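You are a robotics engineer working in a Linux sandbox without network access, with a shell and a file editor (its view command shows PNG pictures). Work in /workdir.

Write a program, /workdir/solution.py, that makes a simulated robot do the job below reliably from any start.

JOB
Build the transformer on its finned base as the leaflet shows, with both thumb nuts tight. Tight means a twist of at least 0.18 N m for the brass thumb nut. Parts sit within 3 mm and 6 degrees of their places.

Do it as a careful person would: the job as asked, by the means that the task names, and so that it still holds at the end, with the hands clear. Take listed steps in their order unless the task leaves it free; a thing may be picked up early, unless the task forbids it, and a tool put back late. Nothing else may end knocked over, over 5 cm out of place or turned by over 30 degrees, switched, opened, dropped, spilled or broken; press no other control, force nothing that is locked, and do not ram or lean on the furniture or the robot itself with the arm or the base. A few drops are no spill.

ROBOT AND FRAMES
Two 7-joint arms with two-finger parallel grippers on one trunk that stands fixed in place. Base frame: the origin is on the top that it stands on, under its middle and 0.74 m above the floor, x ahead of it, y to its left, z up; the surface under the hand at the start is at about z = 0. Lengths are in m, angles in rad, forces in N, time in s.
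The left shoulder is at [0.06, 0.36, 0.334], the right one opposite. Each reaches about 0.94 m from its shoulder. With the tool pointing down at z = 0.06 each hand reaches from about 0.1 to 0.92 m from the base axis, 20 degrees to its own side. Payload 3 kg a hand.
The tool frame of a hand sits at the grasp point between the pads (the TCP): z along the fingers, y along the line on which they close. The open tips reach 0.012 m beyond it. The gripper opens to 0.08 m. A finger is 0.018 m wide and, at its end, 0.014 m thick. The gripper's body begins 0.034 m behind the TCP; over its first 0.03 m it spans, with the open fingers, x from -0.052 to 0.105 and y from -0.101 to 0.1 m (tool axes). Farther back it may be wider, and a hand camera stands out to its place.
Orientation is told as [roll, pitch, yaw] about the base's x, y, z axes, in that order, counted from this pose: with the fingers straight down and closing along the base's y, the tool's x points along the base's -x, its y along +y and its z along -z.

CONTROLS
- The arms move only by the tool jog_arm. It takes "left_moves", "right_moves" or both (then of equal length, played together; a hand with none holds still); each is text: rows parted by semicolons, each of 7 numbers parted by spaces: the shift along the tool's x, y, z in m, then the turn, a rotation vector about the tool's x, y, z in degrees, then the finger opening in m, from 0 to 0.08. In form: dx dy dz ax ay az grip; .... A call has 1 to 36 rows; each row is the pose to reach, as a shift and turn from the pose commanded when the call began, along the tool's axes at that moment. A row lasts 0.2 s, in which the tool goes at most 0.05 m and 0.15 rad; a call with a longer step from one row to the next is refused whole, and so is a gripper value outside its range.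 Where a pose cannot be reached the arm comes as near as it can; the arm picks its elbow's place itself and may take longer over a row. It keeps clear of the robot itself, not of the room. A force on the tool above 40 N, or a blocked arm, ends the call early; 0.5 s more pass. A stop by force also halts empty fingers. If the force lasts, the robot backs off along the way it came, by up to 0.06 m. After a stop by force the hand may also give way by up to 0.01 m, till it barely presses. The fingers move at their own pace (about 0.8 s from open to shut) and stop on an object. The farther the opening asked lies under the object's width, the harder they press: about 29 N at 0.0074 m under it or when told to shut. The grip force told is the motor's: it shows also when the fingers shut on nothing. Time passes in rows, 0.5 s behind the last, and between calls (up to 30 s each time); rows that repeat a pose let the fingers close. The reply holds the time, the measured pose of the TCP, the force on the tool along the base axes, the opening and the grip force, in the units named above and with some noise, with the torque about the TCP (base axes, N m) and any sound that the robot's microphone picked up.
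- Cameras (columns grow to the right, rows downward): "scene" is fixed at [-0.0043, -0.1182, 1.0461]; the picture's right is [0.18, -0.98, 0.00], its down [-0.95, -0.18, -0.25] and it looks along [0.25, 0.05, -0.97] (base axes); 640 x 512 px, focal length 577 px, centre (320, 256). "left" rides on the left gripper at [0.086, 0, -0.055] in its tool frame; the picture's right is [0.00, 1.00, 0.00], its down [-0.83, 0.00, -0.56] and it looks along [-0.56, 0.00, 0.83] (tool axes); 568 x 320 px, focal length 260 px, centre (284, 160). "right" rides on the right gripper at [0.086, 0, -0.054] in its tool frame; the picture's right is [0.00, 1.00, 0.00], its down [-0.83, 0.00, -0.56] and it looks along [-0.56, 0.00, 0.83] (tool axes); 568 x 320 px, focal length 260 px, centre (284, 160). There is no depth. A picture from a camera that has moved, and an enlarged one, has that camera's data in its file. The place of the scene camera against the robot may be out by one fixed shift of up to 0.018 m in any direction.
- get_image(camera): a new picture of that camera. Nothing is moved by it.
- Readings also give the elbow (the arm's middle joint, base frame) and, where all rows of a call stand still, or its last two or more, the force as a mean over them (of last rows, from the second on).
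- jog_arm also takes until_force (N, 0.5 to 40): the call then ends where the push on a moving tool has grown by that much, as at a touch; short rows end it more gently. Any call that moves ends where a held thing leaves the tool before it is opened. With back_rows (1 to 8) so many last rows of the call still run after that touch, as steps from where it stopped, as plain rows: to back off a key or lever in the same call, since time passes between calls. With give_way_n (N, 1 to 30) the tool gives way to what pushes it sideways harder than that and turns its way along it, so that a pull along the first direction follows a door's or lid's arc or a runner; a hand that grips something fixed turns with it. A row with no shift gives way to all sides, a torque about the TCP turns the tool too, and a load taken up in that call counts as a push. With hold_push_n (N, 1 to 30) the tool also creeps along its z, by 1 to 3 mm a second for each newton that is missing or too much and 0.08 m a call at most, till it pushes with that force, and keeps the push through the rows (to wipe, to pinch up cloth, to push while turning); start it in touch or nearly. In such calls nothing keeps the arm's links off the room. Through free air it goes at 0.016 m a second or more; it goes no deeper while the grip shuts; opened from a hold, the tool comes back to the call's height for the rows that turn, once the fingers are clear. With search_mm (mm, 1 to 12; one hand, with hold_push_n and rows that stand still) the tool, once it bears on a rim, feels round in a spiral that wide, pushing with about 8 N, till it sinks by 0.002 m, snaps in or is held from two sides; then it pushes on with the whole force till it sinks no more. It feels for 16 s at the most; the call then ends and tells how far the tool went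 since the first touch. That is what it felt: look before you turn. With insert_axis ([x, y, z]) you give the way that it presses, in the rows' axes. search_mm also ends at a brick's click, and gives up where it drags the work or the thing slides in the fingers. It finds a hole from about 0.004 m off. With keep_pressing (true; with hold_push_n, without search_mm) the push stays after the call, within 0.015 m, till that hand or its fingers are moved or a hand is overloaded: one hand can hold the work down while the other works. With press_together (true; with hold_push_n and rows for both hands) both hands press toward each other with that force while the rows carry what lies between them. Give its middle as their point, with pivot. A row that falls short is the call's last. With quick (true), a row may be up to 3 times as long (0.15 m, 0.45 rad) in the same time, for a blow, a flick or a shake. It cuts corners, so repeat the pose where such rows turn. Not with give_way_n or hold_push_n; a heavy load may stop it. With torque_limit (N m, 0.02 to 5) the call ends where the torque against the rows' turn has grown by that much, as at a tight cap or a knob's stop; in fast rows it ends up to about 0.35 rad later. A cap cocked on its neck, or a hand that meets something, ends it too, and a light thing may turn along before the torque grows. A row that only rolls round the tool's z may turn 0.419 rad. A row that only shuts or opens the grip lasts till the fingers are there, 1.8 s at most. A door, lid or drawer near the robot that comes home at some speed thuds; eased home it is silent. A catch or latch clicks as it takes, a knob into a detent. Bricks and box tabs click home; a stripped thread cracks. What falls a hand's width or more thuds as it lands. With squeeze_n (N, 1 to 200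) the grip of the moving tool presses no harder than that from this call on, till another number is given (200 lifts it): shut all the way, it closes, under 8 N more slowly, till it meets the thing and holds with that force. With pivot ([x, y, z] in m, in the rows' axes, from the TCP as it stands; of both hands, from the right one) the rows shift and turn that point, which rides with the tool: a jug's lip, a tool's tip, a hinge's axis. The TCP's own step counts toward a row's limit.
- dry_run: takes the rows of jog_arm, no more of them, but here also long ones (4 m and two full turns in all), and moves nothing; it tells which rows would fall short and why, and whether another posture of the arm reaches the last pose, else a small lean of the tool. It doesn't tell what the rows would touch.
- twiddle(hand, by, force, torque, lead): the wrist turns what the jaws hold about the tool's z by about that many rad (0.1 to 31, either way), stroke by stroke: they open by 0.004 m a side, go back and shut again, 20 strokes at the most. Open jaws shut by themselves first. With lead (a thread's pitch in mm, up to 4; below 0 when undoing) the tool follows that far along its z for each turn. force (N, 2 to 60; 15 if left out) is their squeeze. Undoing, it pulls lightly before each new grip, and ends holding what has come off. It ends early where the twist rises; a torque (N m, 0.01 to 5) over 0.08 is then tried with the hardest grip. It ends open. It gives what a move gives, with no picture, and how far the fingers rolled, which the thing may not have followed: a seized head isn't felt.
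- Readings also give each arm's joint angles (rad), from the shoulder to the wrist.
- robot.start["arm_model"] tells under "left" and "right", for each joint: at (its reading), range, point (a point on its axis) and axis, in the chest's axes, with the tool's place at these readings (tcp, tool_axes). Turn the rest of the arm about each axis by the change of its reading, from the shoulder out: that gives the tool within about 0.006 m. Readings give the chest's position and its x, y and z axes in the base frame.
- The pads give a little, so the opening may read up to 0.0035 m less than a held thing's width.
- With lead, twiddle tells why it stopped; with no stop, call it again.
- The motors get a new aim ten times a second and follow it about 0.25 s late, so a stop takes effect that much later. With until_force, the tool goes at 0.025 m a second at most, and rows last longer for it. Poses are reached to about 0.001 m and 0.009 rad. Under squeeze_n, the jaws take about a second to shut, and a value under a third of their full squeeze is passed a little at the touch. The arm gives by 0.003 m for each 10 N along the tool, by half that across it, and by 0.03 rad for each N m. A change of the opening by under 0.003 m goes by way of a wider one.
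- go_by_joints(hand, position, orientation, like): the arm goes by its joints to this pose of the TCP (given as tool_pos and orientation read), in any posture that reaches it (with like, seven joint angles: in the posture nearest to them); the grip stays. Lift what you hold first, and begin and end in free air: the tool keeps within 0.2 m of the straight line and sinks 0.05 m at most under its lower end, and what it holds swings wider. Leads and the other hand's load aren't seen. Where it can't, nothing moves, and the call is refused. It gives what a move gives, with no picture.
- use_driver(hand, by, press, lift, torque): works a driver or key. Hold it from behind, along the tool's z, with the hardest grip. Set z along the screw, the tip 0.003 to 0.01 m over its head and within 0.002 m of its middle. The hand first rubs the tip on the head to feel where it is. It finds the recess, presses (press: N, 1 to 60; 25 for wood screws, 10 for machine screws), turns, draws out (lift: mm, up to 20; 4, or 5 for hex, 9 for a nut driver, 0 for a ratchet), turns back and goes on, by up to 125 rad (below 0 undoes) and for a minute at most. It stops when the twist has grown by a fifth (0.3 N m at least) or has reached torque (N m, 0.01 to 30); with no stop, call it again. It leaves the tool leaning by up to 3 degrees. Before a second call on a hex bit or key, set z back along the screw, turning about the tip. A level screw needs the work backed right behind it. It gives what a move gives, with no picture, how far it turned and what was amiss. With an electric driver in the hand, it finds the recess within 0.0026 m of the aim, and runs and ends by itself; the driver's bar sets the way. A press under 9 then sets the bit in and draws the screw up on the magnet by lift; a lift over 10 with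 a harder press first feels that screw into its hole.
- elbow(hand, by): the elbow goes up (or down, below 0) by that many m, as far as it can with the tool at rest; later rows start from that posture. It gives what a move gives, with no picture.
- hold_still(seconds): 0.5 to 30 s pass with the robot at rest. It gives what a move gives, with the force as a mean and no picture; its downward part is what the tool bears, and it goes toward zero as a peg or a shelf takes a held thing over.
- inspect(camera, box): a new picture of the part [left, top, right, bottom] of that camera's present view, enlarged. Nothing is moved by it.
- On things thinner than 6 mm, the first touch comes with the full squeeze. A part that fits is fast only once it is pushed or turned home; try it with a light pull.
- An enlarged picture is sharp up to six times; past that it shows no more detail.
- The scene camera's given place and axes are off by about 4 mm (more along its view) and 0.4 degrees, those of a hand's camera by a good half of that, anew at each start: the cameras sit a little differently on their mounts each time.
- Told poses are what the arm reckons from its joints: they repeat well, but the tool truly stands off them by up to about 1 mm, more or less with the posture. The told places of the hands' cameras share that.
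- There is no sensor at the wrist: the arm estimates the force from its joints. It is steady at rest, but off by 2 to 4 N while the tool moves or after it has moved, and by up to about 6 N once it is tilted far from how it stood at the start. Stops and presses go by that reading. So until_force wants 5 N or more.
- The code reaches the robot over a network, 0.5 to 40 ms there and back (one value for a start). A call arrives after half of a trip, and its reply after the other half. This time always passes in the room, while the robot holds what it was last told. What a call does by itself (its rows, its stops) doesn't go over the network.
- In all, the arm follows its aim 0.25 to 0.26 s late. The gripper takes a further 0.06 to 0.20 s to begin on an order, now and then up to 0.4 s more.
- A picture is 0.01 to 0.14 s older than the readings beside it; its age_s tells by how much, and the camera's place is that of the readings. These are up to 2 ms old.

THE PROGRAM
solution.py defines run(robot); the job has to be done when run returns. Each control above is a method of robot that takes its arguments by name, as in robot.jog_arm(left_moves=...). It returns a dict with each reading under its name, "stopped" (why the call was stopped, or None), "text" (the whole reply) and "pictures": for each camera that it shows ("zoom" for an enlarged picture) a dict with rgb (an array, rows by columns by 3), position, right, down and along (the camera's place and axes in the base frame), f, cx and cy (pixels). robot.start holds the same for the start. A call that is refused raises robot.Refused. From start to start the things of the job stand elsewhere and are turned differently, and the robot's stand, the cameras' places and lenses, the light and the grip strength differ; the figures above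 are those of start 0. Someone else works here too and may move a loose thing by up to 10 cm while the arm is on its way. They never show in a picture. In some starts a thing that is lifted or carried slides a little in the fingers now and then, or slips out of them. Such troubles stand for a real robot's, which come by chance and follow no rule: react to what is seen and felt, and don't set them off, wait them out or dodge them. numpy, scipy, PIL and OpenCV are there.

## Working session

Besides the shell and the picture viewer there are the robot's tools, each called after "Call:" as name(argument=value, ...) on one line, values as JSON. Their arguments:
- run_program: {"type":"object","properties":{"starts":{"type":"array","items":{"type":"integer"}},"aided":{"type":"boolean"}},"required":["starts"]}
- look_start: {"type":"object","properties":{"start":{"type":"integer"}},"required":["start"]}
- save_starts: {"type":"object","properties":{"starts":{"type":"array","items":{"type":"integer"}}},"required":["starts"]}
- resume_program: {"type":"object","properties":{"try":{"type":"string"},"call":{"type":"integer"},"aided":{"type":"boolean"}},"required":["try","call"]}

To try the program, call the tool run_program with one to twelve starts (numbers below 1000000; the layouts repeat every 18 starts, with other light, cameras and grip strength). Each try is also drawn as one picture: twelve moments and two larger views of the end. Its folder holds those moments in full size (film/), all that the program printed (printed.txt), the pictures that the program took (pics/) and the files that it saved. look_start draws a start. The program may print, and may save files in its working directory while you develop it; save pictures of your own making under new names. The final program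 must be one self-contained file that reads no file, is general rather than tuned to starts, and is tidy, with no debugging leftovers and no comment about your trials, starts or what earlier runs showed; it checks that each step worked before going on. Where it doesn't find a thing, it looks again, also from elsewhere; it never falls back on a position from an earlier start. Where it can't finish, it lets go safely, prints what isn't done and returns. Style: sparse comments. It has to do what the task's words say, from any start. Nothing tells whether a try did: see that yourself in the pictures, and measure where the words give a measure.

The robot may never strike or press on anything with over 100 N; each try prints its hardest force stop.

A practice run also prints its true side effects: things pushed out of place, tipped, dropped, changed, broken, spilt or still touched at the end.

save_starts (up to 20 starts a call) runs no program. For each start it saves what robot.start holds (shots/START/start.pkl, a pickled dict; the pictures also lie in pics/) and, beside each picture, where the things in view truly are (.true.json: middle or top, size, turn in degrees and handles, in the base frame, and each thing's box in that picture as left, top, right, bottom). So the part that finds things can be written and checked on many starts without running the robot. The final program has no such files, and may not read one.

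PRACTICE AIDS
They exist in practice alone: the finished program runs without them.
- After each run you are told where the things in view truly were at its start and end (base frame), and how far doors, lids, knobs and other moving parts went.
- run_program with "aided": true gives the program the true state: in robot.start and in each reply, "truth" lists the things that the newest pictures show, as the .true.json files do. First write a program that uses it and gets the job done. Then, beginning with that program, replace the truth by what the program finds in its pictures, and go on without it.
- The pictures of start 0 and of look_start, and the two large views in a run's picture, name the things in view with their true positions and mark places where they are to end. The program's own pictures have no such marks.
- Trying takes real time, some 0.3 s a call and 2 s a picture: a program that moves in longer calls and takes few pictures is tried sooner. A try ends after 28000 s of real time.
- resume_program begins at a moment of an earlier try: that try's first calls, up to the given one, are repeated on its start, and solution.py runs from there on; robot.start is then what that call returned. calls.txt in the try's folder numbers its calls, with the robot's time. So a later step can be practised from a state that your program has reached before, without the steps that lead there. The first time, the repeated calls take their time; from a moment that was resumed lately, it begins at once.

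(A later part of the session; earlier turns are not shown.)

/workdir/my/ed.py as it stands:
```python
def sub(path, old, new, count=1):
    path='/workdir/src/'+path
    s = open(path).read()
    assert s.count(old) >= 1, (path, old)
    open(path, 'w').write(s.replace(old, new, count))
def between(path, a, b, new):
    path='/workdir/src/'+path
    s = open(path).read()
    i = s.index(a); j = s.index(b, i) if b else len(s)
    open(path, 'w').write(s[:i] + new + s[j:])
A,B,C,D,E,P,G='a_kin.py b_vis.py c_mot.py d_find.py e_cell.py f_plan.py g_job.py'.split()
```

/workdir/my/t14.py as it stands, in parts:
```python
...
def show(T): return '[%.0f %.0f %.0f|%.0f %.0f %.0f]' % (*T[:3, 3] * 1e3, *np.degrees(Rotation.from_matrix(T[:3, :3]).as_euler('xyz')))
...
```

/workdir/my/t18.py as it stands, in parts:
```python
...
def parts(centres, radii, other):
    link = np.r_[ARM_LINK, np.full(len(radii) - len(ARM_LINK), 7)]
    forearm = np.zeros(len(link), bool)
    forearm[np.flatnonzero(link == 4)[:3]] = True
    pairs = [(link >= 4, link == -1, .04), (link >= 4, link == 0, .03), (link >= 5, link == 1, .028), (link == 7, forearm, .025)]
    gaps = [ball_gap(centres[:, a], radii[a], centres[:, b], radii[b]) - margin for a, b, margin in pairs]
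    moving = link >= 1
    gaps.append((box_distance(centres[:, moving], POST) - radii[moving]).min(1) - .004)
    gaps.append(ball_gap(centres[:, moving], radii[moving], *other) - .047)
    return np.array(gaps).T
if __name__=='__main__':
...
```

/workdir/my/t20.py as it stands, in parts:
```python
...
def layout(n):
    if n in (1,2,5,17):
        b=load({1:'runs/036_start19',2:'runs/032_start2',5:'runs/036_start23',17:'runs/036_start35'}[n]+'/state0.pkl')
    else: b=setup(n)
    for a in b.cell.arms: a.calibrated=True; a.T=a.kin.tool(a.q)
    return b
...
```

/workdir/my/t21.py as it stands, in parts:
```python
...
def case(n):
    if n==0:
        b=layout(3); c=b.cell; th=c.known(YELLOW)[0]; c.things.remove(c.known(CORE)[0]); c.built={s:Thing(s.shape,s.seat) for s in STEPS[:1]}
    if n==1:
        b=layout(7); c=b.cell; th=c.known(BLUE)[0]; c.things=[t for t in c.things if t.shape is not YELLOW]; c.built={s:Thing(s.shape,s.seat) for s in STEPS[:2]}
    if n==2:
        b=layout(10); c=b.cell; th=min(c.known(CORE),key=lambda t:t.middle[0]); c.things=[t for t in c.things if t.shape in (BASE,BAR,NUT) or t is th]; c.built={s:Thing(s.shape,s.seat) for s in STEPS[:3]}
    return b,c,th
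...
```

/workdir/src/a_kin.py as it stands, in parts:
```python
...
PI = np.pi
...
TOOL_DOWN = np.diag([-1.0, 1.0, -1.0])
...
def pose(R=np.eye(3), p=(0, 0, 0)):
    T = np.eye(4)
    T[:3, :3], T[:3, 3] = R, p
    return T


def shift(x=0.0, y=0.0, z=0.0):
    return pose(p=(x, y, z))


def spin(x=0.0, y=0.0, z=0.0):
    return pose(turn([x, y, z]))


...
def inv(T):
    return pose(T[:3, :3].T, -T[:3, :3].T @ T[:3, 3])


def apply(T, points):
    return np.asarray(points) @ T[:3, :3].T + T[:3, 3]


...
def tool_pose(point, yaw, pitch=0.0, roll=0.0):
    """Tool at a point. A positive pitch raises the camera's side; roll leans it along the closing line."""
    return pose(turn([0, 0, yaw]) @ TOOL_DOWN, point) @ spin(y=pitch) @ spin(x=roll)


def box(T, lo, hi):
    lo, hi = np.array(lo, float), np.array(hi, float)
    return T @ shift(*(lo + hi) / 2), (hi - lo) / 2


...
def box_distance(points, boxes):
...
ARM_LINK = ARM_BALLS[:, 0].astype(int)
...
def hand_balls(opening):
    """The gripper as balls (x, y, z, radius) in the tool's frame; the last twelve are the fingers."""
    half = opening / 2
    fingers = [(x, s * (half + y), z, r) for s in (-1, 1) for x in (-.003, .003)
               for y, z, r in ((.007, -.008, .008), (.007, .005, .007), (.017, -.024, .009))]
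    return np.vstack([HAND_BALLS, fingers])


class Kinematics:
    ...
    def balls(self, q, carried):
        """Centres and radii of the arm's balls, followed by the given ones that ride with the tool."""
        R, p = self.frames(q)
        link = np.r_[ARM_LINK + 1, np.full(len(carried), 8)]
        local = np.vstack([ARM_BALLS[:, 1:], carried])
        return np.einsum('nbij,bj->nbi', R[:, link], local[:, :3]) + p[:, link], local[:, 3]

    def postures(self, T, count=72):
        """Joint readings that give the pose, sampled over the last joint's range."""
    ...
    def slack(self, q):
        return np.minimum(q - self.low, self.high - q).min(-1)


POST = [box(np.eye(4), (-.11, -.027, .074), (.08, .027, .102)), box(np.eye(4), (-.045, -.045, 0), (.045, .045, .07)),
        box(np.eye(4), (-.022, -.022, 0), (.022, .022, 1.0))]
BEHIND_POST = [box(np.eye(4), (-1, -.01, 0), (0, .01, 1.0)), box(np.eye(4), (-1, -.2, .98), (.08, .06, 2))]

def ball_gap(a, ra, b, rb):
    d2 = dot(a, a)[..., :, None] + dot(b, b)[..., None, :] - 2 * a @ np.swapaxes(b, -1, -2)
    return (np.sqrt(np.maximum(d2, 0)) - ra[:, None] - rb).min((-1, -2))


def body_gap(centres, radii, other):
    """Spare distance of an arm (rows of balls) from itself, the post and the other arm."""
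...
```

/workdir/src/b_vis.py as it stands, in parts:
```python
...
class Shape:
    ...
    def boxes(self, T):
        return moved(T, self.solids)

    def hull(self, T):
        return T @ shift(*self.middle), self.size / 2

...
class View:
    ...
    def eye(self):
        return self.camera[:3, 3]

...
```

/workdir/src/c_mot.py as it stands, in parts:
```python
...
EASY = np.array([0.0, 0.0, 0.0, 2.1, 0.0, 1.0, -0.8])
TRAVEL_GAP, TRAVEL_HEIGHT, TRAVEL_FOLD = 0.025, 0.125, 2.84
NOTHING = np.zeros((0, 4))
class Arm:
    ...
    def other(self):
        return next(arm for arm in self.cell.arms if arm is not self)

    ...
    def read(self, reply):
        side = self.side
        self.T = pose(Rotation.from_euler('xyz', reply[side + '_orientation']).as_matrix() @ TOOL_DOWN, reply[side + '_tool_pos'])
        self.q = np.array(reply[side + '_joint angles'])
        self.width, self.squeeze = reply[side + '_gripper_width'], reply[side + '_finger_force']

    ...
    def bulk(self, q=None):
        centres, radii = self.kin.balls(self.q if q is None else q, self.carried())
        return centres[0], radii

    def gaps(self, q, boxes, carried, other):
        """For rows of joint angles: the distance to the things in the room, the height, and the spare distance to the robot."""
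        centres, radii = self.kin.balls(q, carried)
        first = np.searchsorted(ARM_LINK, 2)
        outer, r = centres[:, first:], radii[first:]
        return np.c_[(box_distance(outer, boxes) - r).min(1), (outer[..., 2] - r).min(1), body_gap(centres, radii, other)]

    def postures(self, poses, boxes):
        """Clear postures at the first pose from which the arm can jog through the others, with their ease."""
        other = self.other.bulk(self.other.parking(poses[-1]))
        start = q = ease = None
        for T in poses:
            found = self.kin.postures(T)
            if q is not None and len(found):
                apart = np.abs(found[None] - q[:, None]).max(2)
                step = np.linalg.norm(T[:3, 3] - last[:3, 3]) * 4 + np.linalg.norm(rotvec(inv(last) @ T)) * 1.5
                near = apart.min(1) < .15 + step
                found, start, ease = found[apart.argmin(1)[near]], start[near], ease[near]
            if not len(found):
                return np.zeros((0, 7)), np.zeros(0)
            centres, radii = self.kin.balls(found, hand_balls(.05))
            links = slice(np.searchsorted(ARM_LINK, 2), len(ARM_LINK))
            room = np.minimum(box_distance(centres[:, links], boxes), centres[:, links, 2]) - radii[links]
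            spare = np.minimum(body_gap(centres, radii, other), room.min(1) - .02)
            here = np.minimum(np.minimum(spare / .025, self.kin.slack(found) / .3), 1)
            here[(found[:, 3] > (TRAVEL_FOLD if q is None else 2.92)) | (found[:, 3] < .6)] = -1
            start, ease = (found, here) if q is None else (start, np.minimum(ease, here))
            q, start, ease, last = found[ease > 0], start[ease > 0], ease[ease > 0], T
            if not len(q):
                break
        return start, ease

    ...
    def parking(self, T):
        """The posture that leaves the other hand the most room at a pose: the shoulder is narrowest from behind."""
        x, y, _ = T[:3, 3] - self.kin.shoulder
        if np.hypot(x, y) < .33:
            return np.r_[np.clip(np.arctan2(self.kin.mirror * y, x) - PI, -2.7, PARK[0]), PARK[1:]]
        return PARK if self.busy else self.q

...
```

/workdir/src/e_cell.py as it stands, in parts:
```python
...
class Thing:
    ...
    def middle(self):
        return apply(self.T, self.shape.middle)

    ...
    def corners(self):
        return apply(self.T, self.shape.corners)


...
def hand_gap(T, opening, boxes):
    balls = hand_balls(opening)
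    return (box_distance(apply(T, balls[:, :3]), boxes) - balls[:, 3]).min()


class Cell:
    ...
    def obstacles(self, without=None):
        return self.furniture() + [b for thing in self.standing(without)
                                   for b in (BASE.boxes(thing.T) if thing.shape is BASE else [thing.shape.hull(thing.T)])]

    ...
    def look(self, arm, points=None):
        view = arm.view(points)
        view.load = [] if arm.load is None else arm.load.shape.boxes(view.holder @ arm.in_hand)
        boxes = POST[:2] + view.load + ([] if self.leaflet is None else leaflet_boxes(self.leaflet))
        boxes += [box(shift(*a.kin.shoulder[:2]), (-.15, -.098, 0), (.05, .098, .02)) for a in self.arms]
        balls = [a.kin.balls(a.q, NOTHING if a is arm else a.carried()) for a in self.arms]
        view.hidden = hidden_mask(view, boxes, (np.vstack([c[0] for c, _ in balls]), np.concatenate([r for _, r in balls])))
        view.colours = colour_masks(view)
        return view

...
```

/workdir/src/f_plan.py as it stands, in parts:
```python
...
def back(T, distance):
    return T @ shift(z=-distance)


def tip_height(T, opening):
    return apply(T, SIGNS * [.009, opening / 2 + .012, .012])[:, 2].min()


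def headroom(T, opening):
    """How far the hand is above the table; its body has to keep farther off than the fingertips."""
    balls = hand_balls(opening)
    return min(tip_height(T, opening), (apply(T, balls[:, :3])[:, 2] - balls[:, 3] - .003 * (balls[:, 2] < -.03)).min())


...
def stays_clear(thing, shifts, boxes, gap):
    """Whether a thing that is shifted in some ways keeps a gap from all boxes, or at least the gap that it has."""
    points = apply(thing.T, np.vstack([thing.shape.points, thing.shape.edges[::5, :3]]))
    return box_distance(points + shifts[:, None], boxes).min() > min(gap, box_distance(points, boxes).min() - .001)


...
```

```bash
cd /workdir && rm -rf src_old4 && cp -r src src_old4 && cat > my/e6.py <<'EOF'
exec(open('/workdir/my/ed.py').read())
between(A, "POST = [box(", "BEHIND_POST", '''POLE = [box(np.eye(4), (-.022, -.022, 0), (.022, .022, 1.0))]
POST_FOOT = [box(spin(z=k * PI / 3), (-.048, -.028, 0), (.048, .028, .07)) for k in range(3)]
POST_FOOT.append(box(np.eye(4), (-.11, -.027, .074), (.08, .027, .102)))
POST = POST_FOOT + POLE
''')
sub(A, "(link >= 4, link == -1, .04)", "(link >= 4, link == -1, .033)")
sub(A, "    gaps.append(ball_gap(centres[:, moving], radii[moving], *other) - .047)\n",
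 """    column = np.arange(len(other[1])) < np.searchsorted(ARM_LINK, 1)
    gaps.append(ball_gap(centres[:, moving], radii[moving], other[0], other[1] + np.where(column, .034, .047)))
""")
sub(E, "POST[:2]", "POST_FOOT")
sub(C, "0.025, 0.125, 2.84", "0.025, 0.125, 2.8")
sub(C, "            here[(found[:, 3] > (TRAVEL_FOLD if q is None else 2.92)) | (found[:, 3] < .6)] = -1\n",
"""            fold = TRAVEL_FOLD if q is None else np.where(np.abs(found[:, 2]) < .8, 2.92, 2.82)
            here[(found[:, 3] > fold) | (found[:, 3] < .6)] = -1
""")
EOF
python3 my/e6.py && sed -i 's/link == -1, .04)/link == -1, .033)/; s/\*other) - .047)/other[0], other[1] + np.where(np.arange(len(other[1])) < 11, .034, .047)))/' my/t18.py && time OMP_NUM_THREADS=1 python3 my/t21.py
```

```text
base[205 100 0|0 0 104] yellow coil[131 256 0|0 0 167] blue coil[278 235 0|0 0 46] core[215 -165 32|-180 0 -88] clamp bar[336 15 0|0 0 -86] nut[338 -203 0|0 0 -174] nut[3 -167 0|0 0 66]
0.0012 left [141 254 17|0 -26 150] -0.3 hg -0.001 room 0.013 body 0.001 awk 0.52 w 0.070 [ 0.09  0.71  0.79  2.72  2.32 -0.48  1.17] [0.001 0.04  0.129 0.161 0.098 0.327]
0.0002 right [141 254 17|0 -26 150] -0.3 hg -0.001 room 0.016 body 0.000 awk 0.52 w 0.070 [-2.46 -0.9  -2.47  1.99 -0.19  0.33 -1.3 ] [0.348 0.251 0.336 0.174 0.102 0.   ]
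-0.001 left [128 241 16|-0 -14 94] 0.3 hg 0.007 room 0.029 body -0.001 awk 0.49 w 0.058 [ 1.13  0.42  0.37  2.89  2.21 -0.19  0.93] [-0.001  0.017  0.078  0.168  0.056  0.247]
-0.0014 left [128 241 16|0 -14 109] 0.55 hg 0.003 room 0.025 body -0.001 awk 0.49 w 0.067 [ 0.87  0.44  0.54  2.9   2.13 -0.22  1.17] [-0.001  0.005  0.085  0.17   0.072  0.266]
-0.0016 left [128 241 17|0 -26 94] 0.3 hg -0.007 room 0.010 body 0.002 awk 0.57 w 0.061 [ 1.17  0.58  0.18  2.65  2.71 -0.4   0.29] [0.002 0.043 0.125 0.159 0.014 0.223]
-0.0016 right [128 241 17|0 -26 94] 0.3 hg -0.007 room 0.010 body 0.001 awk 0.57 w 0.061 [ 1.23  0.73  0.3   2.17  0.5  -0.2  -0.75] [0.304 0.253 0.311 0.167 0.016 0.001]
-0.002 right [128 241 16|-0 -14 94] 0.3 hg 0.007 room 0.022 body -0.002 awk 0.49 w 0.058 [-2.82 -1.31 -2.02  1.99 -1.67  0.86  0.69] [ 0.279  0.214  0.337  0.18   0.056 -0.002]
-0.0024 right [128 241 16|0 -14 109] 0.55 hg 0.003 room 0.021 body -0.002 awk 0.49 w 0.067 [ 0.83  0.81  0.53  2.04 -0.89  0.27  0.13] [ 0.307  0.268  0.33   0.197  0.05  -0.002]
-0.0039 left [136 255 17|0 -26 150] -0.3 hg 0.000 room 0.018 body -0.004 awk 0.45 w 0.070 [ 1.18  0.63 -0.58  2.75 -2.26 -0.48 -0.83] [-0.004  0.037  0.101  0.165  0.105  0.266]
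-0.004 left [141 254 16|0 -14 135] -0.55 hg 0.004 room 0.030 body -0.004 awk 0.44 w 0.079 [ 1.05  0.43 -0.45  2.86 -2.32 -0.2  -0.98] [-0.004  0.029  0.073  0.185  0.129  0.31 ] 

base[192 68 0|0 0 -160] core[227 -58 0|0 0 4] blue coil[6 99 0|0 0 -123] core[141 -87 32|180 0 -106] clamp bar[51 -164 0|0 0 103] nut[425 -212 0|0 0 -67] nut[297 -455 0|0 0 -110]
0.0245 left [-7 107 31|-0 -34 -50] -0.3 hg 0.030 room 0.078 body 0.024 awk 0.71 w 0.061 [ 0.21 -0.71  2.1   2.73 -2.55  0.   -2.18] [0.024 0.049 0.121 0.172 0.026 0.292]
0.0212 left [-7 107 17|-0 -26 -50] -0.3 hg 0.025 room 0.075 body 0.021 awk 0.32 w 0.061 [-0.19 -0.51  2.26  2.74 -2.49  0.08 -2.5 ] [0.025 0.061 0.12  0.174 0.021 0.285]
0.0205 left [-7 107 17|0 43 115] -0.55 hg 0.038 room 0.052 body 0.021 awk 0.42 w 0.070 [ 0.35 -0.81  2.19  2.79 -2.55  0.21  1.01] [0.022 0.021 0.103 0.174 0.034 0.299]
0.0204 right [-7 107 17|0 43 115] -0.55 hg 0.038 room 0.052 body 0.020 awk 0.42 w 0.070 [ 0.89  1.18  1.02  1.79 -0.94  1.68  0.37] [0.3   0.309 0.332 0.112 0.02  0.021]
0.0195 left [-7 107 17|0 32 130] -0.3 hg 0.023 room 0.068 body 0.019 awk 0.36 w 0.061 [ 0.03 -0.62  2.18  2.74 -2.46  0.07  0.77] [0.033 0.055 0.123 0.173 0.019 0.287]
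0.0183 left [2 102 17|0 43 115] -0.55 hg 0.030 room 0.052 body 0.019 awk 0.30 w 0.070 [ 0.24 -0.73  2.19  2.82 -2.5   0.29  0.85] [0.025 0.019 0.1   0.174 0.026 0.295]
0.018 right [2 102 17|0 43 115] -0.55 hg 0.030 room 0.052 body 0.018 awk 0.30 w 0.070 [ 0.76  1.37  1.19  1.8  -1.11  1.83  0.45] [0.296 0.306 0.32  0.097 0.018 0.024]
0.0176 left [6 99 17|0 43 115] -0.55 hg 0.026 room 0.052 body 0.018 awk 0.24 w 0.073 [ 0.22 -0.72  2.19  2.82 -2.52  0.31  0.85] [0.027 0.018 0.099 0.174 0.022 0.292]
0.0176 right [6 99 17|0 43 115] -0.55 hg 0.026 room 0.052 body 0.018 awk 0.24 w 0.073 [ 0.75  1.36  1.19  1.81 -1.12  1.83  0.45] [0.293 0.304 0.318 0.097 0.018 0.026]
0.0172 left [-7 107 17|0 43 130] -0.3 hg 0.029 room 0.052 body 0.017 awk 0.42 w 0.061 [ 0.36 -0.93  2.13  2.7  -2.37 -0.02  1.01] [0.017 0.058 0.138 0.172 0.025 0.296] 

base[270 -27 0|0 0 -43] core[81 11 0|0 0 -78] clamp bar[328 -400 0|0 0 3] nut[428 -380 0|0 0 173] nut[174 -276 0|0 0 10]
0.004 left [77 32 27|0 60 56] -0.8 hg 0.008 room 0.029 body 0.004 awk 0.68 w 0.069 [ 1.82  0.45 -0.55  2.88  2.25  1.31  0.05] [0.049 0.031 0.097 0.152 0.004 0.24 ]
0.004 right [77 32 27|0 60 56] -0.8 hg 0.008 room 0.029 body 0.004 awk 0.68 w 0.069 [ 0.81  0.83  0.55  2.   -0.01  1.41  0.45] [0.248 0.28  0.296 0.138 0.004 0.065]
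0.0029 left [77 32 22|-0 52 56] -0.8 hg 0.007 room 0.042 body 0.003 awk 0.53 w 0.069 [ 1.25  0.33  0.    2.84  2.25  0.92 -0.03] [0.08  0.057 0.123 0.177 0.003 0.247]
0.0029 right [77 32 22|-0 52 56] -0.8 hg 0.007 room 0.042 body 0.003 awk 0.53 w 0.069 [-2.19 -0.69 -2.72  2.11  0.07  1.23  0.37] [0.248 0.245 0.32  0.151 0.003 0.071]
0.0001 left [85 -10 22|0 43 -32] 0.8 hg 0.004 room 0.022 body 0.000 awk 0.48 w 0.069 [ 1.4   0.48 -0.08  2.37  0.63  1.    0.21] [0.207 0.209 0.275 0.18  0.    0.128]
0.0001 right [81 11 22|-0 43 12] 0 hg 0.004 room 0.001 body 0.000 awk 0.22 w 0.080 [ 1.56  0.45 -0.25  2.46  1.    0.97  0.21] [0.179 0.2   0.258 0.171 0.    0.125]
0.0001 left [77 32 22|-0 43 56] -0.8 hg 0.004 room 0.057 body 0.000 awk 0.48 w 0.069 [ 1.38  0.29 -0.02  2.81  2.3   0.72  0.05] [0.098 0.074 0.113 0.19  0.    0.239]
0.0001 left [81 11 22|-0 43 12] 0 hg 0.004 room 0.001 body 0.000 awk 0.22 w 0.080 [0.33 0.56 0.86 2.68 0.92 0.4  0.45] [0.115 0.083 0.208 0.181 0.    0.178]
0.0001 right [76 10 22|-0 43 12] 0 hg 0.004 room 0.003 body 0.000 awk 0.28 w 0.080 [1.22 0.43 0.08 2.48 0.88 0.85 0.29] [0.177 0.202 0.249 0.177 0.    0.134]
0.0001 right [85 -10 22|0 43 -32] 0.8 hg 0.004 room 0.012 body 0.000 awk 0.48 w 0.069 [-0.03  1.14  1.16  2.48  2.07 -0.28 -0.67] [0.129 0.155 0.15  0.164 0.    0.206] 

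real	0m26.322s
user	0m41.813s
sys	0m0.977s
```

```bash
cd /workdir && cat > my/t23.py <<'EOF'
exec(open('my/t21.py').read().rsplit("if __name__",1)[0])
def search(a):
    n,seed=a
    b,c,th=case(n); boxes=c.obstacles(th); own=th.shape.boxes(th.T); rng=np.random.default_rng(seed); out=[]
    top=th.corners[:,2].max()
    for _ in range(9000):
        yaw=rng.uniform(-PI,PI); pitch=rng.uniform(-.7,1.1); off=rng.uniform(-.014,.014); lat=0
        T=tool_pose((*th.middle[:2],top-.01),yaw)@shift(off,lat,0)@spin(y=pitch)
        T=shift(z=max(0,.0025-headroom(T,.07))+rng.choice([0,.003,.006]))@T
        if tip_height(T,.06)>top-.004: continue
        w=next((w for w in np.arange(.03,.077,.002) if hand_gap(T,w+.002,own)>0),None)
        if w is None: continue
        w=min(.08,w+.008)
        hg=min(hand_gap(back(T,d),w,boxes+POST) for d in (0,.015,.03,.05))
        if hg<0: continue
        for arm in c.arms:
            q=arm.kin.postures(T); q=q[(q[:,3]<np.where(abs(q[:,2])<.8,2.92,2.82))&(q[:,3]>.6)]
            if not len(q): continue
            cen,r=arm.kin.balls(q,hand_balls(w)); links=slice(np.searchsorted(ARM_LINK,2),len(ARM_LINK))
            room=(np.minimum(box_distance(cen[:,links],boxes),cen[:,links,2])-r[links]).min(1)-.02
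            o=arm.other.bulk(arm.other.parking(T))
            bg=body_gap(cen,r,o); s=np.minimum(np.minimum(room,bg),arm.kin.slack(q)/12); k=s.argmax()
            out.append((min(s[k],hg),arm.side,show(T@pose(TOOL_DOWN)),'off %.3f hg %.3f room %.3f body %.3f w %.3f'%(off,hg,room[k],bg[k],w),q[k].round(2),parts(cen[k:k+1],r,o)[0]))
    out.sort(key=lambda o:-o[0])
    return '\n'.join(' '.join(map(str,(round(o[0],4),*o[1:]))) for o in out[:12])
from multiprocessing import Pool
with Pool(2) as p:
    for o in p.imap(search,[(0,0),(2,0)]): print(o,'\n',flush=True)
EOF
time OMP_NUM_THREADS=1 python3 my/t23.py
```

```text
0.0034 left [143 250 20|0 -19 153] off 0.014 hg 0.009 room 0.025 body 0.003 w 0.068 [ 0.91  0.49 -0.34  2.77 -2.46 -0.31 -0.59] [0.003 0.036 0.093 0.176 0.122 0.318]
0.0024 right [143 250 20|0 -19 153] off 0.014 hg 0.009 room 0.025 body 0.002 w 0.068 [ 1.27  0.7   0.15  1.96  0.54  0.45 -1.78] [0.371 0.279 0.34  0.182 0.027 0.002]
0.0022 left [142 250 23|0 -22 152] off 0.012 hg 0.007 room 0.023 body 0.002 w 0.068 [ 1.04  0.53 -0.46  2.76 -2.39 -0.4  -0.67] [0.002 0.036 0.099 0.171 0.121 0.297]
0.0014 left [142 250 17|0 -26 154] off 0.013 hg 0.004 room 0.014 body 0.001 w 0.064 [ 0.23  0.64  0.59  2.66  2.64 -0.41  0.85] [0.001 0.043 0.13  0.161 0.102 0.309]
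0.0013 left [142 248 19|0 -14 144] off 0.014 hg 0.008 room 0.029 body 0.001 w 0.072 [ 1.    0.42 -0.43  2.86 -2.29 -0.21 -0.91] [0.001 0.032 0.075 0.184 0.121 0.32 ]
0.0012 right [142 250 23|0 -22 152] off 0.012 hg 0.007 room 0.023 body 0.001 w 0.068 [ 1.05  0.73  0.35  1.98  0.39  0.4  -1.7 ] [0.367 0.279 0.337 0.181 0.061 0.001]
0.0009 left [136 252 23|0 -20 141] off 0.006 hg 0.001 room 0.023 body 0.002 w 0.074 [ 1.06  0.49 -0.37  2.76 -2.55 -0.32 -0.59] [0.002 0.03  0.091 0.175 0.118 0.294]
0.0008 left [134 244 16|0 -15 102] off 0.013 hg 0.001 room 0.022 body 0.001 w 0.066 [ 1.16  0.46  0.08  2.76  2.81 -0.21  0.21] [0.001 0.033 0.083 0.17  0.038 0.251]
0.0008 right [136 252 23|0 -20 141] off 0.006 hg 0.001 room 0.023 body 0.001 w 0.074 [ 0.94  0.76  0.46  2.03  0.04  0.27 -1.22] [0.356 0.274 0.33  0.174 0.077 0.001]
0.0008 left [144 251 20|0 -16 157] off 0.014 hg 0.011 room 0.033 body 0.001 w 0.064 [ 0.83  0.43 -0.35  2.85 -2.31 -0.23 -0.75] [0.001 0.032 0.079 0.183 0.125 0.34 ]
0.0004 right [142 250 17|0 -26 154] off 0.013 hg 0.004 room 0.017 body 0.000 w 0.064 [ 1.44  0.72 -0.05  1.92  0.94  0.58 -2.1 ] [0.375 0.281 0.346 0.191 0.008 0.   ]
0.0004 left [138 252 20|0 -18 148] off 0.008 hg 0.006 room 0.028 body 0.000 w 0.070 [ 1.25  0.52 -0.7   2.9  -2.01 -0.36 -1.14] [0.    0.03  0.07  0.175 0.106 0.282] 

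0.0081 left [76 9 28|0 51 23] off 0.005 hg 0.012 room 0.008 body 0.008 w 0.076 [-0.25  1.12  0.89  2.76 -0.62  0.18  1.57] [0.106 0.092 0.183 0.18  0.008 0.192]
0.0081 right [76 9 28|0 51 23] off 0.005 hg 0.012 room 0.008 body 0.008 w 0.076 [0.28 0.79 0.86 2.41 0.01 0.87 0.77] [0.193 0.225 0.223 0.181 0.008 0.13 ]
0.0072 right [91 15 28|-0 46 24] off -0.010 hg 0.007 room 0.009 body 0.007 w 0.076 [-2.38 -0.53 -2.67  2.4   0.42  0.89  0.45] [0.203 0.199 0.27  0.175 0.007 0.128]
0.0072 left [91 15 28|-0 46 24] off -0.010 hg 0.007 room 0.009 body 0.007 w 0.076 [-0.27  1.07  0.87  2.76 -0.87  0.18  1.81] [0.107 0.094 0.184 0.186 0.007 0.202]
0.0072 left [88 18 32|0 60 45] off -0.011 hg 0.009 room 0.035 body 0.007 w 0.076 [-1.13 -0.55  2.36  2.79  2.03  1.4   0.13] [0.067 0.034 0.171 0.147 0.007 0.223]
0.0072 right [88 18 32|0 60 45] off -0.011 hg 0.009 room 0.035 body 0.007 w 0.076 [-2.72 -0.95 -2.32  2.11 -0.17  1.31  0.69] [0.23  0.229 0.32  0.15  0.007 0.107]
0.0069 left [87 17 28|0 47 43] off -0.008 hg 0.008 room 0.042 body 0.007 w 0.076 [ 2.53  0.74 -1.09  2.81  2.12  1.38  0.37] [0.071 0.056 0.086 0.156 0.007 0.225]
0.0069 right [87 17 28|0 47 43] off -0.008 hg 0.008 room 0.042 body 0.007 w 0.076 [-2.62 -0.71 -2.41  2.28 -0.06  1.04  0.61] [0.226 0.205 0.292 0.168 0.007 0.113]
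0.0063 left [90 19 28|-0 43 45] off -0.012 hg 0.010 room 0.041 body 0.006 w 0.076 [-0.42  1.27  0.81  2.67 -2.03  0.22 -3.3 ] [0.105 0.098 0.185 0.196 0.006 0.229]
0.0063 right [90 19 28|-0 43 45] off -0.012 hg 0.010 room 0.047 body 0.006 w 0.076 [0.79 0.58 0.51 2.31 0.11 0.99 0.45] [0.23  0.236 0.263 0.169 0.006 0.106]
0.0057 right [87 17 30|-0 63 45] off -0.009 hg 0.008 room 0.026 body 0.006 w 0.076 [0.88 0.74 0.39 2.07 0.22 1.37 0.37] [0.228 0.268 0.292 0.14  0.006 0.074]
0.0057 left [87 17 30|-0 63 45] off -0.009 hg 0.008 room 0.026 body 0.006 w 0.076 [-0.41  1.34  1.11  2.77  1.17 -0.09  0.05] [0.069 0.017 0.184 0.179 0.006 0.227] 

real	1m37.209s
user	2m6.285s
sys	0m1.202s
```

```bash
cd /workdir && cat > my/t24.py <<'EOF'
exec(open('my/t21.py').read().rsplit("if __name__",1)[0])
b,c,th=case(0); arm=c.arms[0]; print(arm.kin.shoulder, c.arms[1].kin.shoulder)
q=np.array([1.,0.42,-0.43,2.86,-2.29,-0.21,-0.91]); cen,r=arm.kin.balls(q,hand_balls(.072)); cen=cen[0]
D=np.linalg.norm(cen[:,None]-cen[:6],axis=2)-r[:,None]-r[:6]
for i in np.argsort(D[24:].min(1))[:8]+24: print(i-len(ARM_LINK),cen[i],r[i],D[i])
print(cen[:6])
for n in range(18):
    b=layout(n); print(n,b.cell.arms[0].kin.shoulder, b.cell.arms[1].kin.shoulder)
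EOF
OMP_NUM_THREADS=1 python3 my/t24.py; ls runs | tail -30; ls shots/3/pics
```

```text
[0.06  0.36  0.334] [ 0.06  -0.36   0.334]
16 [0.128 0.268 0.082] 0.014 [0.041 0.036 0.04  0.132 0.093 0.092]
18 [0.12  0.257 0.082] 0.014 [0.045 0.04  0.045 0.134 0.09  0.092]
17 [0.132 0.266 0.098] 0.014 [0.053 0.044 0.042 0.141 0.103 0.098]
24 [0.167 0.285 0.015] 0.007 [0.046 0.062 0.089 0.153 0.124 0.134]
19 [0.123 0.255 0.098] 0.014 [0.057 0.049 0.047 0.143 0.1   0.098]
23 [0.17  0.283 0.027] 0.008 [0.049 0.061 0.084 0.155 0.125 0.133]
27 [0.172 0.281 0.013] 0.007 [0.052 0.068 0.095 0.159 0.129 0.14 ]
26 [0.174 0.279 0.026] 0.008 [0.054 0.067 0.09  0.161 0.13  0.139]
[[ 0.06   0.36   0.014]
 [ 0.06   0.36   0.054]
 [ 0.06   0.36   0.104]
 [-0.02   0.4    0.024]
 [-0.02   0.32   0.024]
 [-0.01   0.36   0.074]]
0 [0.06  0.36  0.334] [ 0.06  -0.36   0.334]
1 [0.06  0.36  0.334] [ 0.06  -0.36   0.334]
2 [0.06  0.36  0.334] [ 0.06  -0.36   0.334]
3 [0.06  0.36  0.334] [ 0.06  -0.36   0.334]
4 [0.06  0.36  0.334] [ 0.06  -0.36   0.334]
5 [0.06  0.36  0.334] [ 0.06  -0.36   0.334]
6 [0.06  0.36  0.334] [ 0.06  -0.36   0.334]
7 [0.06  0.36  0.334] [ 0.06  -0.36   0.334]
8 [0.06  0.36  0.334] [ 0.06  -0.36   0.334]
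9 [0.06  0.36  0.334] [ 0.06  -0.36   0.334]
10 [0.06  0.36  0.334] [ 0.06  -0.36   0.334]
11 [0.06  0.36  0.334] [ 0.06  -0.36   0.334]
12 [0.06  0.36  0.334] [ 0.06  -0.36   0.334]
13 [0.06  0.36  0.334] [ 0.06  -0.36   0.334]
14 [0.06  0.36  0.334] [ 0.06  -0.36   0.334]
15 [0.06  0.36  0.334] [ 0.06  -0.36   0.334]
16 [0.06  0.36  0.334] [ 0.06  -0.36   0.334]
17 [0.06  0.36  0.334] [ 0.06  -0.36   0.334]
031_start2
031_start3
031_start4
031_start5
031_start6
031_start7
032_start0
032_start12
032_start2
032_start4
032_start7
032_start9
033_start2
034_start7
035_start10
035_start3
036_start19
036_start23
036_start24
036_start25
036_start26
036_start27
036_start29
036_start30
036_start31
036_start33
036_start34
036_start35
037_start2
037_start9
000_left.json
000_left.png
000_left.true.json
000_right.json
000_right.png
000_right.true.json
000_scene.json
000_scene.png
000_scene.true.json
```

```bash
cd /workdir && cat > my/t25.py <<'EOF'
exec(open('my/t21.py').read().rsplit("if __name__",1)[0])
def search(a):
    n,seed=a
    b,c,th=case(n); boxes=c.obstacles(th); own=th.shape.boxes(th.T); rng=np.random.default_rng(seed); out=[]
    P=b.planner
    for _ in range(5000):
        az=rng.integers(16)*PI/8; d=np.array([np.cos(az),np.sin(az),0]); L=.06
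        shares=np.linspace(.1,1,10)[:,None]
        if not stays_clear(th,shares*d*L,boxes+POST,.008): continue
        gain=P.room(th,(th.middle+d*L)[None])[0]
        yaw=rng.integers(24)*PI/12; pitch=rng.choice([0,-.25,-.45,.3,.55,.8,1.05]); roll=rng.choice([0,0,-.25,.25])
        T=tool_pose((*th.middle[:2],0),yaw,pitch,roll); T=shift(z=.003-headroom(T,0))@T
        if tip_height(T,0)>.008: continue
        s=next(s for s in np.arange(.01,.2,.003) if hand_gap(shift(*-d*s)@T,0,own)>.004)
        if s>.06: continue
        T=shift(*-d*s)@T
        path=[back(T,.06),T,shift(*d*L/2)@T,shift(*d*(L+.004))@T]
        hg=min(hand_gap(X,0,boxes+POST) for X in path)
        if hg<0.002: continue
        for arm in c.arms:
            q,e=arm.postures(path,boxes)
            if len(e): out.append((e.max(),arm.side,show(T@pose(TOOL_DOWN)),'az %d hg %.3f gain %.3f roll %.2f'%(np.degrees(az),hg,gain,roll),q[e.argmax()].round(2)))
    out.sort(key=lambda o:-o[0])
    return '%d\n'%len(out)+'\n'.join(' '.join(map(str,(round(o[0],2),*o[1:]))) for o in out[:16])
from multiprocessing import Pool
with Pool(2) as p:
    for o in p.imap(search,[(0,0),(2,0),(1,0)]): print(o,'\n',flush=True)
EOF
time OMP_NUM_THREADS=1 python3 my/t25.py
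```

```text
0
 

0
 

37
0.6 left [-46 99 20|-14 46 105] az 0 hg 0.029 gain 0.011 roll 0.25 [ 0.79 -1.1   2.    2.63 -2.52 -0.33  1.09]
0.52 left [-42 79 18|0 46 120] az 22 hg 0.017 gain 0.026 roll 0.00 [ 0.75 -1.02  1.87  2.77 -2.11 -0.19  0.69]
0.52 left [-42 79 18|0 46 120] az 22 hg 0.017 gain 0.026 roll 0.00 [ 0.75 -1.02  1.87  2.77 -2.11 -0.19  0.69]
0.48 right [-46 99 20|-14 46 105] az 0 hg 0.029 gain 0.011 roll 0.25 [ 1.03  1.42  1.27  1.54 -1.11  2.06  0.61]
0.47 left [-46 99 18|-0 -26 -60] az 0 hg 0.022 gain 0.011 roll 0.00 [ 0.41 -0.5   2.29  2.77  2.45 -0.13 -0.75]
0.47 left [-46 99 18|-0 -26 -60] az 0 hg 0.022 gain 0.011 roll 0.00 [ 0.41 -0.5   2.29  2.77  2.45 -0.13 -0.75]
0.47 left [-45 78 20|14 46 135] az 22 hg 0.023 gain 0.026 roll -0.25 [-2.37  0.99 -1.21  2.75 -2.34 -0.12  1.17]
0.43 right [-45 78 20|14 46 135] az 22 hg 0.023 gain 0.026 roll -0.25 [-2.2  -1.44 -1.85  1.6  -1.05  2.02  0.29]
0.34 left [-46 99 20|14 -26 -60] az 0 hg 0.012 gain 0.011 roll -0.25 [-0.08 -0.53  2.61  2.49  2.71 -0.47 -1.14]
0.3 left [-42 79 18|-0 -26 -60] az 22 hg 0.014 gain 0.026 roll 0.00 [ 0.33 -0.51  2.28  2.73  2.45 -0.11 -0.83]
0.3 left [-42 79 18|0 46 135] az 22 hg 0.011 gain 0.026 roll 0.00 [ 0.56 -1.07  2.07  2.49 -2.72 -0.41  1.57]
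0.29 left [-39 80 20|-14 46 120] az 22 hg 0.013 gain 0.026 roll 0.25 [ 0.54 -1.11  2.08  2.43 -2.73 -0.49  1.41]
0.27 right [-42 79 18|0 46 120] az 22 hg 0.017 gain 0.026 roll 0.00 [ 0.95  1.36  1.24  1.66 -1.04  1.96  0.45]
0.27 right [-42 79 18|0 46 120] az 22 hg 0.017 gain 0.026 roll 0.00 [ 0.95  1.36  1.24  1.66 -1.04  1.96  0.45]
0.25 left [-46 99 18|0 32 135] az 0 hg 0.013 gain 0.011 roll 0.00 [ 0.57 -0.96  1.77  2.72 -2.06 -0.44  0.61]
0.23 left [-46 99 18|0 46 135] az 0 hg 0.023 gain 0.011 roll 0.00 [ 0.67 -1.13  2.01  2.53 -2.53 -0.47  1.41] 

real	1m10.216s
user	2m9.717s
sys	0m0.489s
```

```bash
cd /workdir && cat > my/t26.py <<'EOF'
exec(open('my/t21.py').read().rsplit("if __name__",1)[0])
def search(a):
    n,mode=a
    b,c,th=case(n); boxes=c.obstacles(th); own=th.shape.boxes(th.T); rng=np.random.default_rng(0); out=[]
    top=th.corners[:,2].max()
    for _ in range(4000):
        if mode=='press':
            p=th.middle+rng.uniform(-.035,.035,3); p[2]=top-.0005
            if box_distance(p,own)>0 or box_distance(p,[th.shape.hull(th.T@shift(z=.01))])>-.003 and 0: continue
            yaw=rng.integers(24)*PI/12; pitch=rng.choice([0,-.25,-.45,.3,.55,.8])
            T=tool_pose(p,yaw,pitch)@shift(z=-.012); T=shift(z=top-tip_height(T,0))@T; w=0
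        else:
            k=rng.integers(4); yaw=np.arctan2(th.T[1,0],th.T[0,0])+k*PI/2+rng.choice([0,.2,-.2]); pitch=rng.choice([0,-.25,-.45,.3,.55,.8])
            s=rng.choice([-1,1]); T=tool_pose((*th.middle[:2],0),yaw)@shift(rng.choice([-.003,0,.003]),s*(.0159 if k%2 else .02),0)@spin(y=pitch)@shift(z=-.012)
            T=shift(z=top-rng.choice([.005,.008])-tip_height(T,0))@T; w=.018
            if hand_gap(T,w,own)<-.001: continue
        hg=min(hand_gap(back(T,d),w,boxes+POST) for d in (0,.015,.03,.05))
        if hg<0.002: continue
        for arm in c.arms:
            q,e=arm.postures([back(T,.06),T],boxes)
            if len(e): out.append((e.max(),arm.side,show(T@pose(TOOL_DOWN)),'hg %.3f'%(hg),apply(inv(th.T),apply(T,(0,0,.012))),q[e.argmax()].round(2)))
    out.sort(key=lambda o:-o[0])
    return '%s %d\n'%(a,len(out))+'\n'.join(' '.join(map(str,(round(o[0],2),*o[1:]))) for o in out[:12])
from multiprocessing import Pool
with Pool(2) as p:
    for o in p.imap(search,[(0,'press'),(0,'wall'),(2,'press')]): print(o,'\n',flush=True)
EOF
time OMP_NUM_THREADS=1 python3 my/t26.py
```

```text
(0, 'press') 33
0.64 right [145 232 31|0 -14 90] hg 0.017 [-0.018  0.017  0.019] [ 0.6   0.64  0.74  2.18 -0.99  0.38  0.53]
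0.58 right [140 234 31|0 -14 150] hg 0.017 [-0.011  0.019  0.019] [ 1.1   0.51  0.29  2.11  0.22  0.48 -1.46]
0.57 right [155 252 32|0 -26 150] hg 0.009 [-0.02  -0.003  0.021] [ 0.67  0.67  0.65  2.06  0.13  0.45 -1.54]
0.5 right [132 230 32|0 -26 90] hg 0.006 [-0.006  0.02   0.021] [ 0.1   1.21  1.23  2.24 -1.88  0.77  0.93]
0.46 right [131 232 31|0 -14 90] hg 0.022 [-0.005  0.021  0.019] [ 0.96  0.5   0.41  2.23 -0.59  0.24  0.29]
0.41 right [148 244 31|0 -14 135] hg 0.012 [-0.017  0.007  0.019] [ 1.39  0.5   0.01  2.1   0.48  0.44 -1.38]
0.39 right [141 239 31|0 -14 135] hg 0.003 [-0.011  0.013  0.019] [ 0.81  0.57  0.56  2.14 -0.2   0.38 -0.91]
0.39 left [145 232 31|0 -14 90] hg 0.017 [-0.018  0.017  0.019] [ 0.72  0.21  0.58  2.78  2.72 -0.46  0.13]
0.38 right [136 229 32|0 -26 90] hg 0.004 [-0.01   0.02   0.021] [ 1.2   0.61  0.34  1.87  2.64 -0.27 -2.82]
0.38 left [140 234 31|0 -14 150] hg 0.017 [-0.011  0.019  0.019] [ 1.35  0.22 -0.62  2.78 -2.74 -0.46 -0.19]
0.36 right [132 235 31|0 -14 150] hg 0.018 [-0.003  0.02   0.019] [ 0.66  0.65  0.71  2.1  -0.34  0.49 -1.06]
0.35 left [143 232 31|0 -14 165] hg 0.022 [-0.014  0.021  0.019] [ 1.09  0.19 -0.46  2.8  -2.73 -0.44 -0.03] 

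(0, 'wall') 16
0.01 right [125 237 26|0 -14 156] hg 0.017 [0.004 0.02  0.014] [-2.55 -0.72 -2.35  2.07 -0.48  0.54 -1.06]
0.01 right [125 237 26|0 -14 156] hg 0.017 [0.004 0.02  0.014] [-2.55 -0.72 -2.35  2.07 -0.48  0.54 -1.06]
0.01 right [125 237 23|0 -14 156] hg 0.014 [0.004 0.02  0.011] [-2.47 -0.68 -2.43  2.08 -0.36  0.51 -1.14]
0.01 right [125 237 23|0 -14 156] hg 0.014 [0.004 0.02  0.011] [-2.47 -0.68 -2.43  2.08 -0.36  0.51 -1.14]
0.01 right [125 237 23|0 -14 156] hg 0.014 [0.004 0.02  0.011] [-2.47 -0.68 -2.43  2.08 -0.36  0.51 -1.14]
0.01 right [125 237 23|0 -14 156] hg 0.014 [0.004 0.02  0.011] [-2.47 -0.68 -2.43  2.08 -0.36  0.51 -1.14]
0.01 right [125 237 23|0 -14 156] hg 0.014 [0.004 0.02  0.011] [-2.47 -0.68 -2.43  2.08 -0.36  0.51 -1.14]
0.01 right [125 237 23|0 -14 156] hg 0.014 [0.004 0.02  0.011] [-2.47 -0.68 -2.43  2.08 -0.36  0.51 -1.14]
0.01 right [125 237 23|0 -14 156] hg 0.014 [0.004 0.02  0.011] [-2.47 -0.68 -2.43  2.08 -0.36  0.51 -1.14]
0.0 right [147 250 26|0 -14 88] hg 0.012 [-0.016 -0.     0.014] [ 1.12  0.52  0.27  2.18 -0.36  0.22  0.13]
0.0 right [147 250 26|0 -14 88] hg 0.012 [-0.016 -0.     0.014] [ 1.12  0.52  0.27  2.18 -0.36  0.22  0.13]
0.0 right [147 250 26|0 -14 88] hg 0.012 [-0.016 -0.     0.014] [ 1.12  0.52  0.27  2.18 -0.36  0.22  0.13] 

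(2, 'press') 97
1.0 right [95 45 47|0 46 30] hg 0.012 [-0.028  0.012  0.039] [ 1.4   0.46 -0.19  2.16  0.58  1.28  0.29]
1.0 left [94 42 47|-0 46 45] hg 0.022 [-0.023  0.012  0.039] [-0.32  0.79  0.77  2.69 -2.32 -0.27 -2.82]
1.0 right [94 42 47|-0 46 45] hg 0.022 [-0.023  0.012  0.039] [ 1.44  0.5  -0.17  2.07  0.43  1.35  0.21]
1.0 left [92 51 47|-0 46 45] hg 0.027 [-0.033  0.012  0.039] [-0.35  0.78  0.75  2.73 -2.28 -0.27 -2.9 ]
1.0 right [92 51 47|-0 46 45] hg 0.027 [-0.033  0.012  0.039] [ 1.47  0.52 -0.2   2.03  0.45  1.37  0.21]
0.75 right [85 48 47|0 46 30] hg 0.020 [-0.032  0.003  0.039] [-0.03  1.28  1.26  2.16 -0.65  1.31  1.25]
0.75 right [82 41 47|-0 46 45] hg 0.016 [-0.025  0.     0.039] [-2.47 -0.6  -2.5   2.1   0.05  1.25  0.53]
0.75 left [82 41 47|-0 46 45] hg 0.016 [-0.025  0.     0.039] [-0.34  0.8   0.77  2.75 -2.19 -0.23 -2.98]
0.68 left [81 43 47|-0 46 45] hg 0.016 [-0.026 -0.001  0.039] [-0.47  0.99  1.35  2.72  2.34 -0.22 -0.83]
0.68 right [81 43 47|-0 46 45] hg 0.016 [-0.026 -0.001  0.039] [1.04 0.51 0.27 2.09 0.26 1.28 0.37]
0.6 left [105 -20 47|0 32 -30] hg 0.019 [0.031 0.012 0.037] [ 0.04  0.62  1.15  2.44 -0.27  0.9   0.93]
0.52 right [104 -17 47|0 46 -45] hg 0.006 [0.025 0.012 0.039] [-0.19  0.75  0.7   2.66 -2.1  -0.34 -2.98] 

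real	0m27.821s
user	0m43.040s
sys	0m0.621s
```

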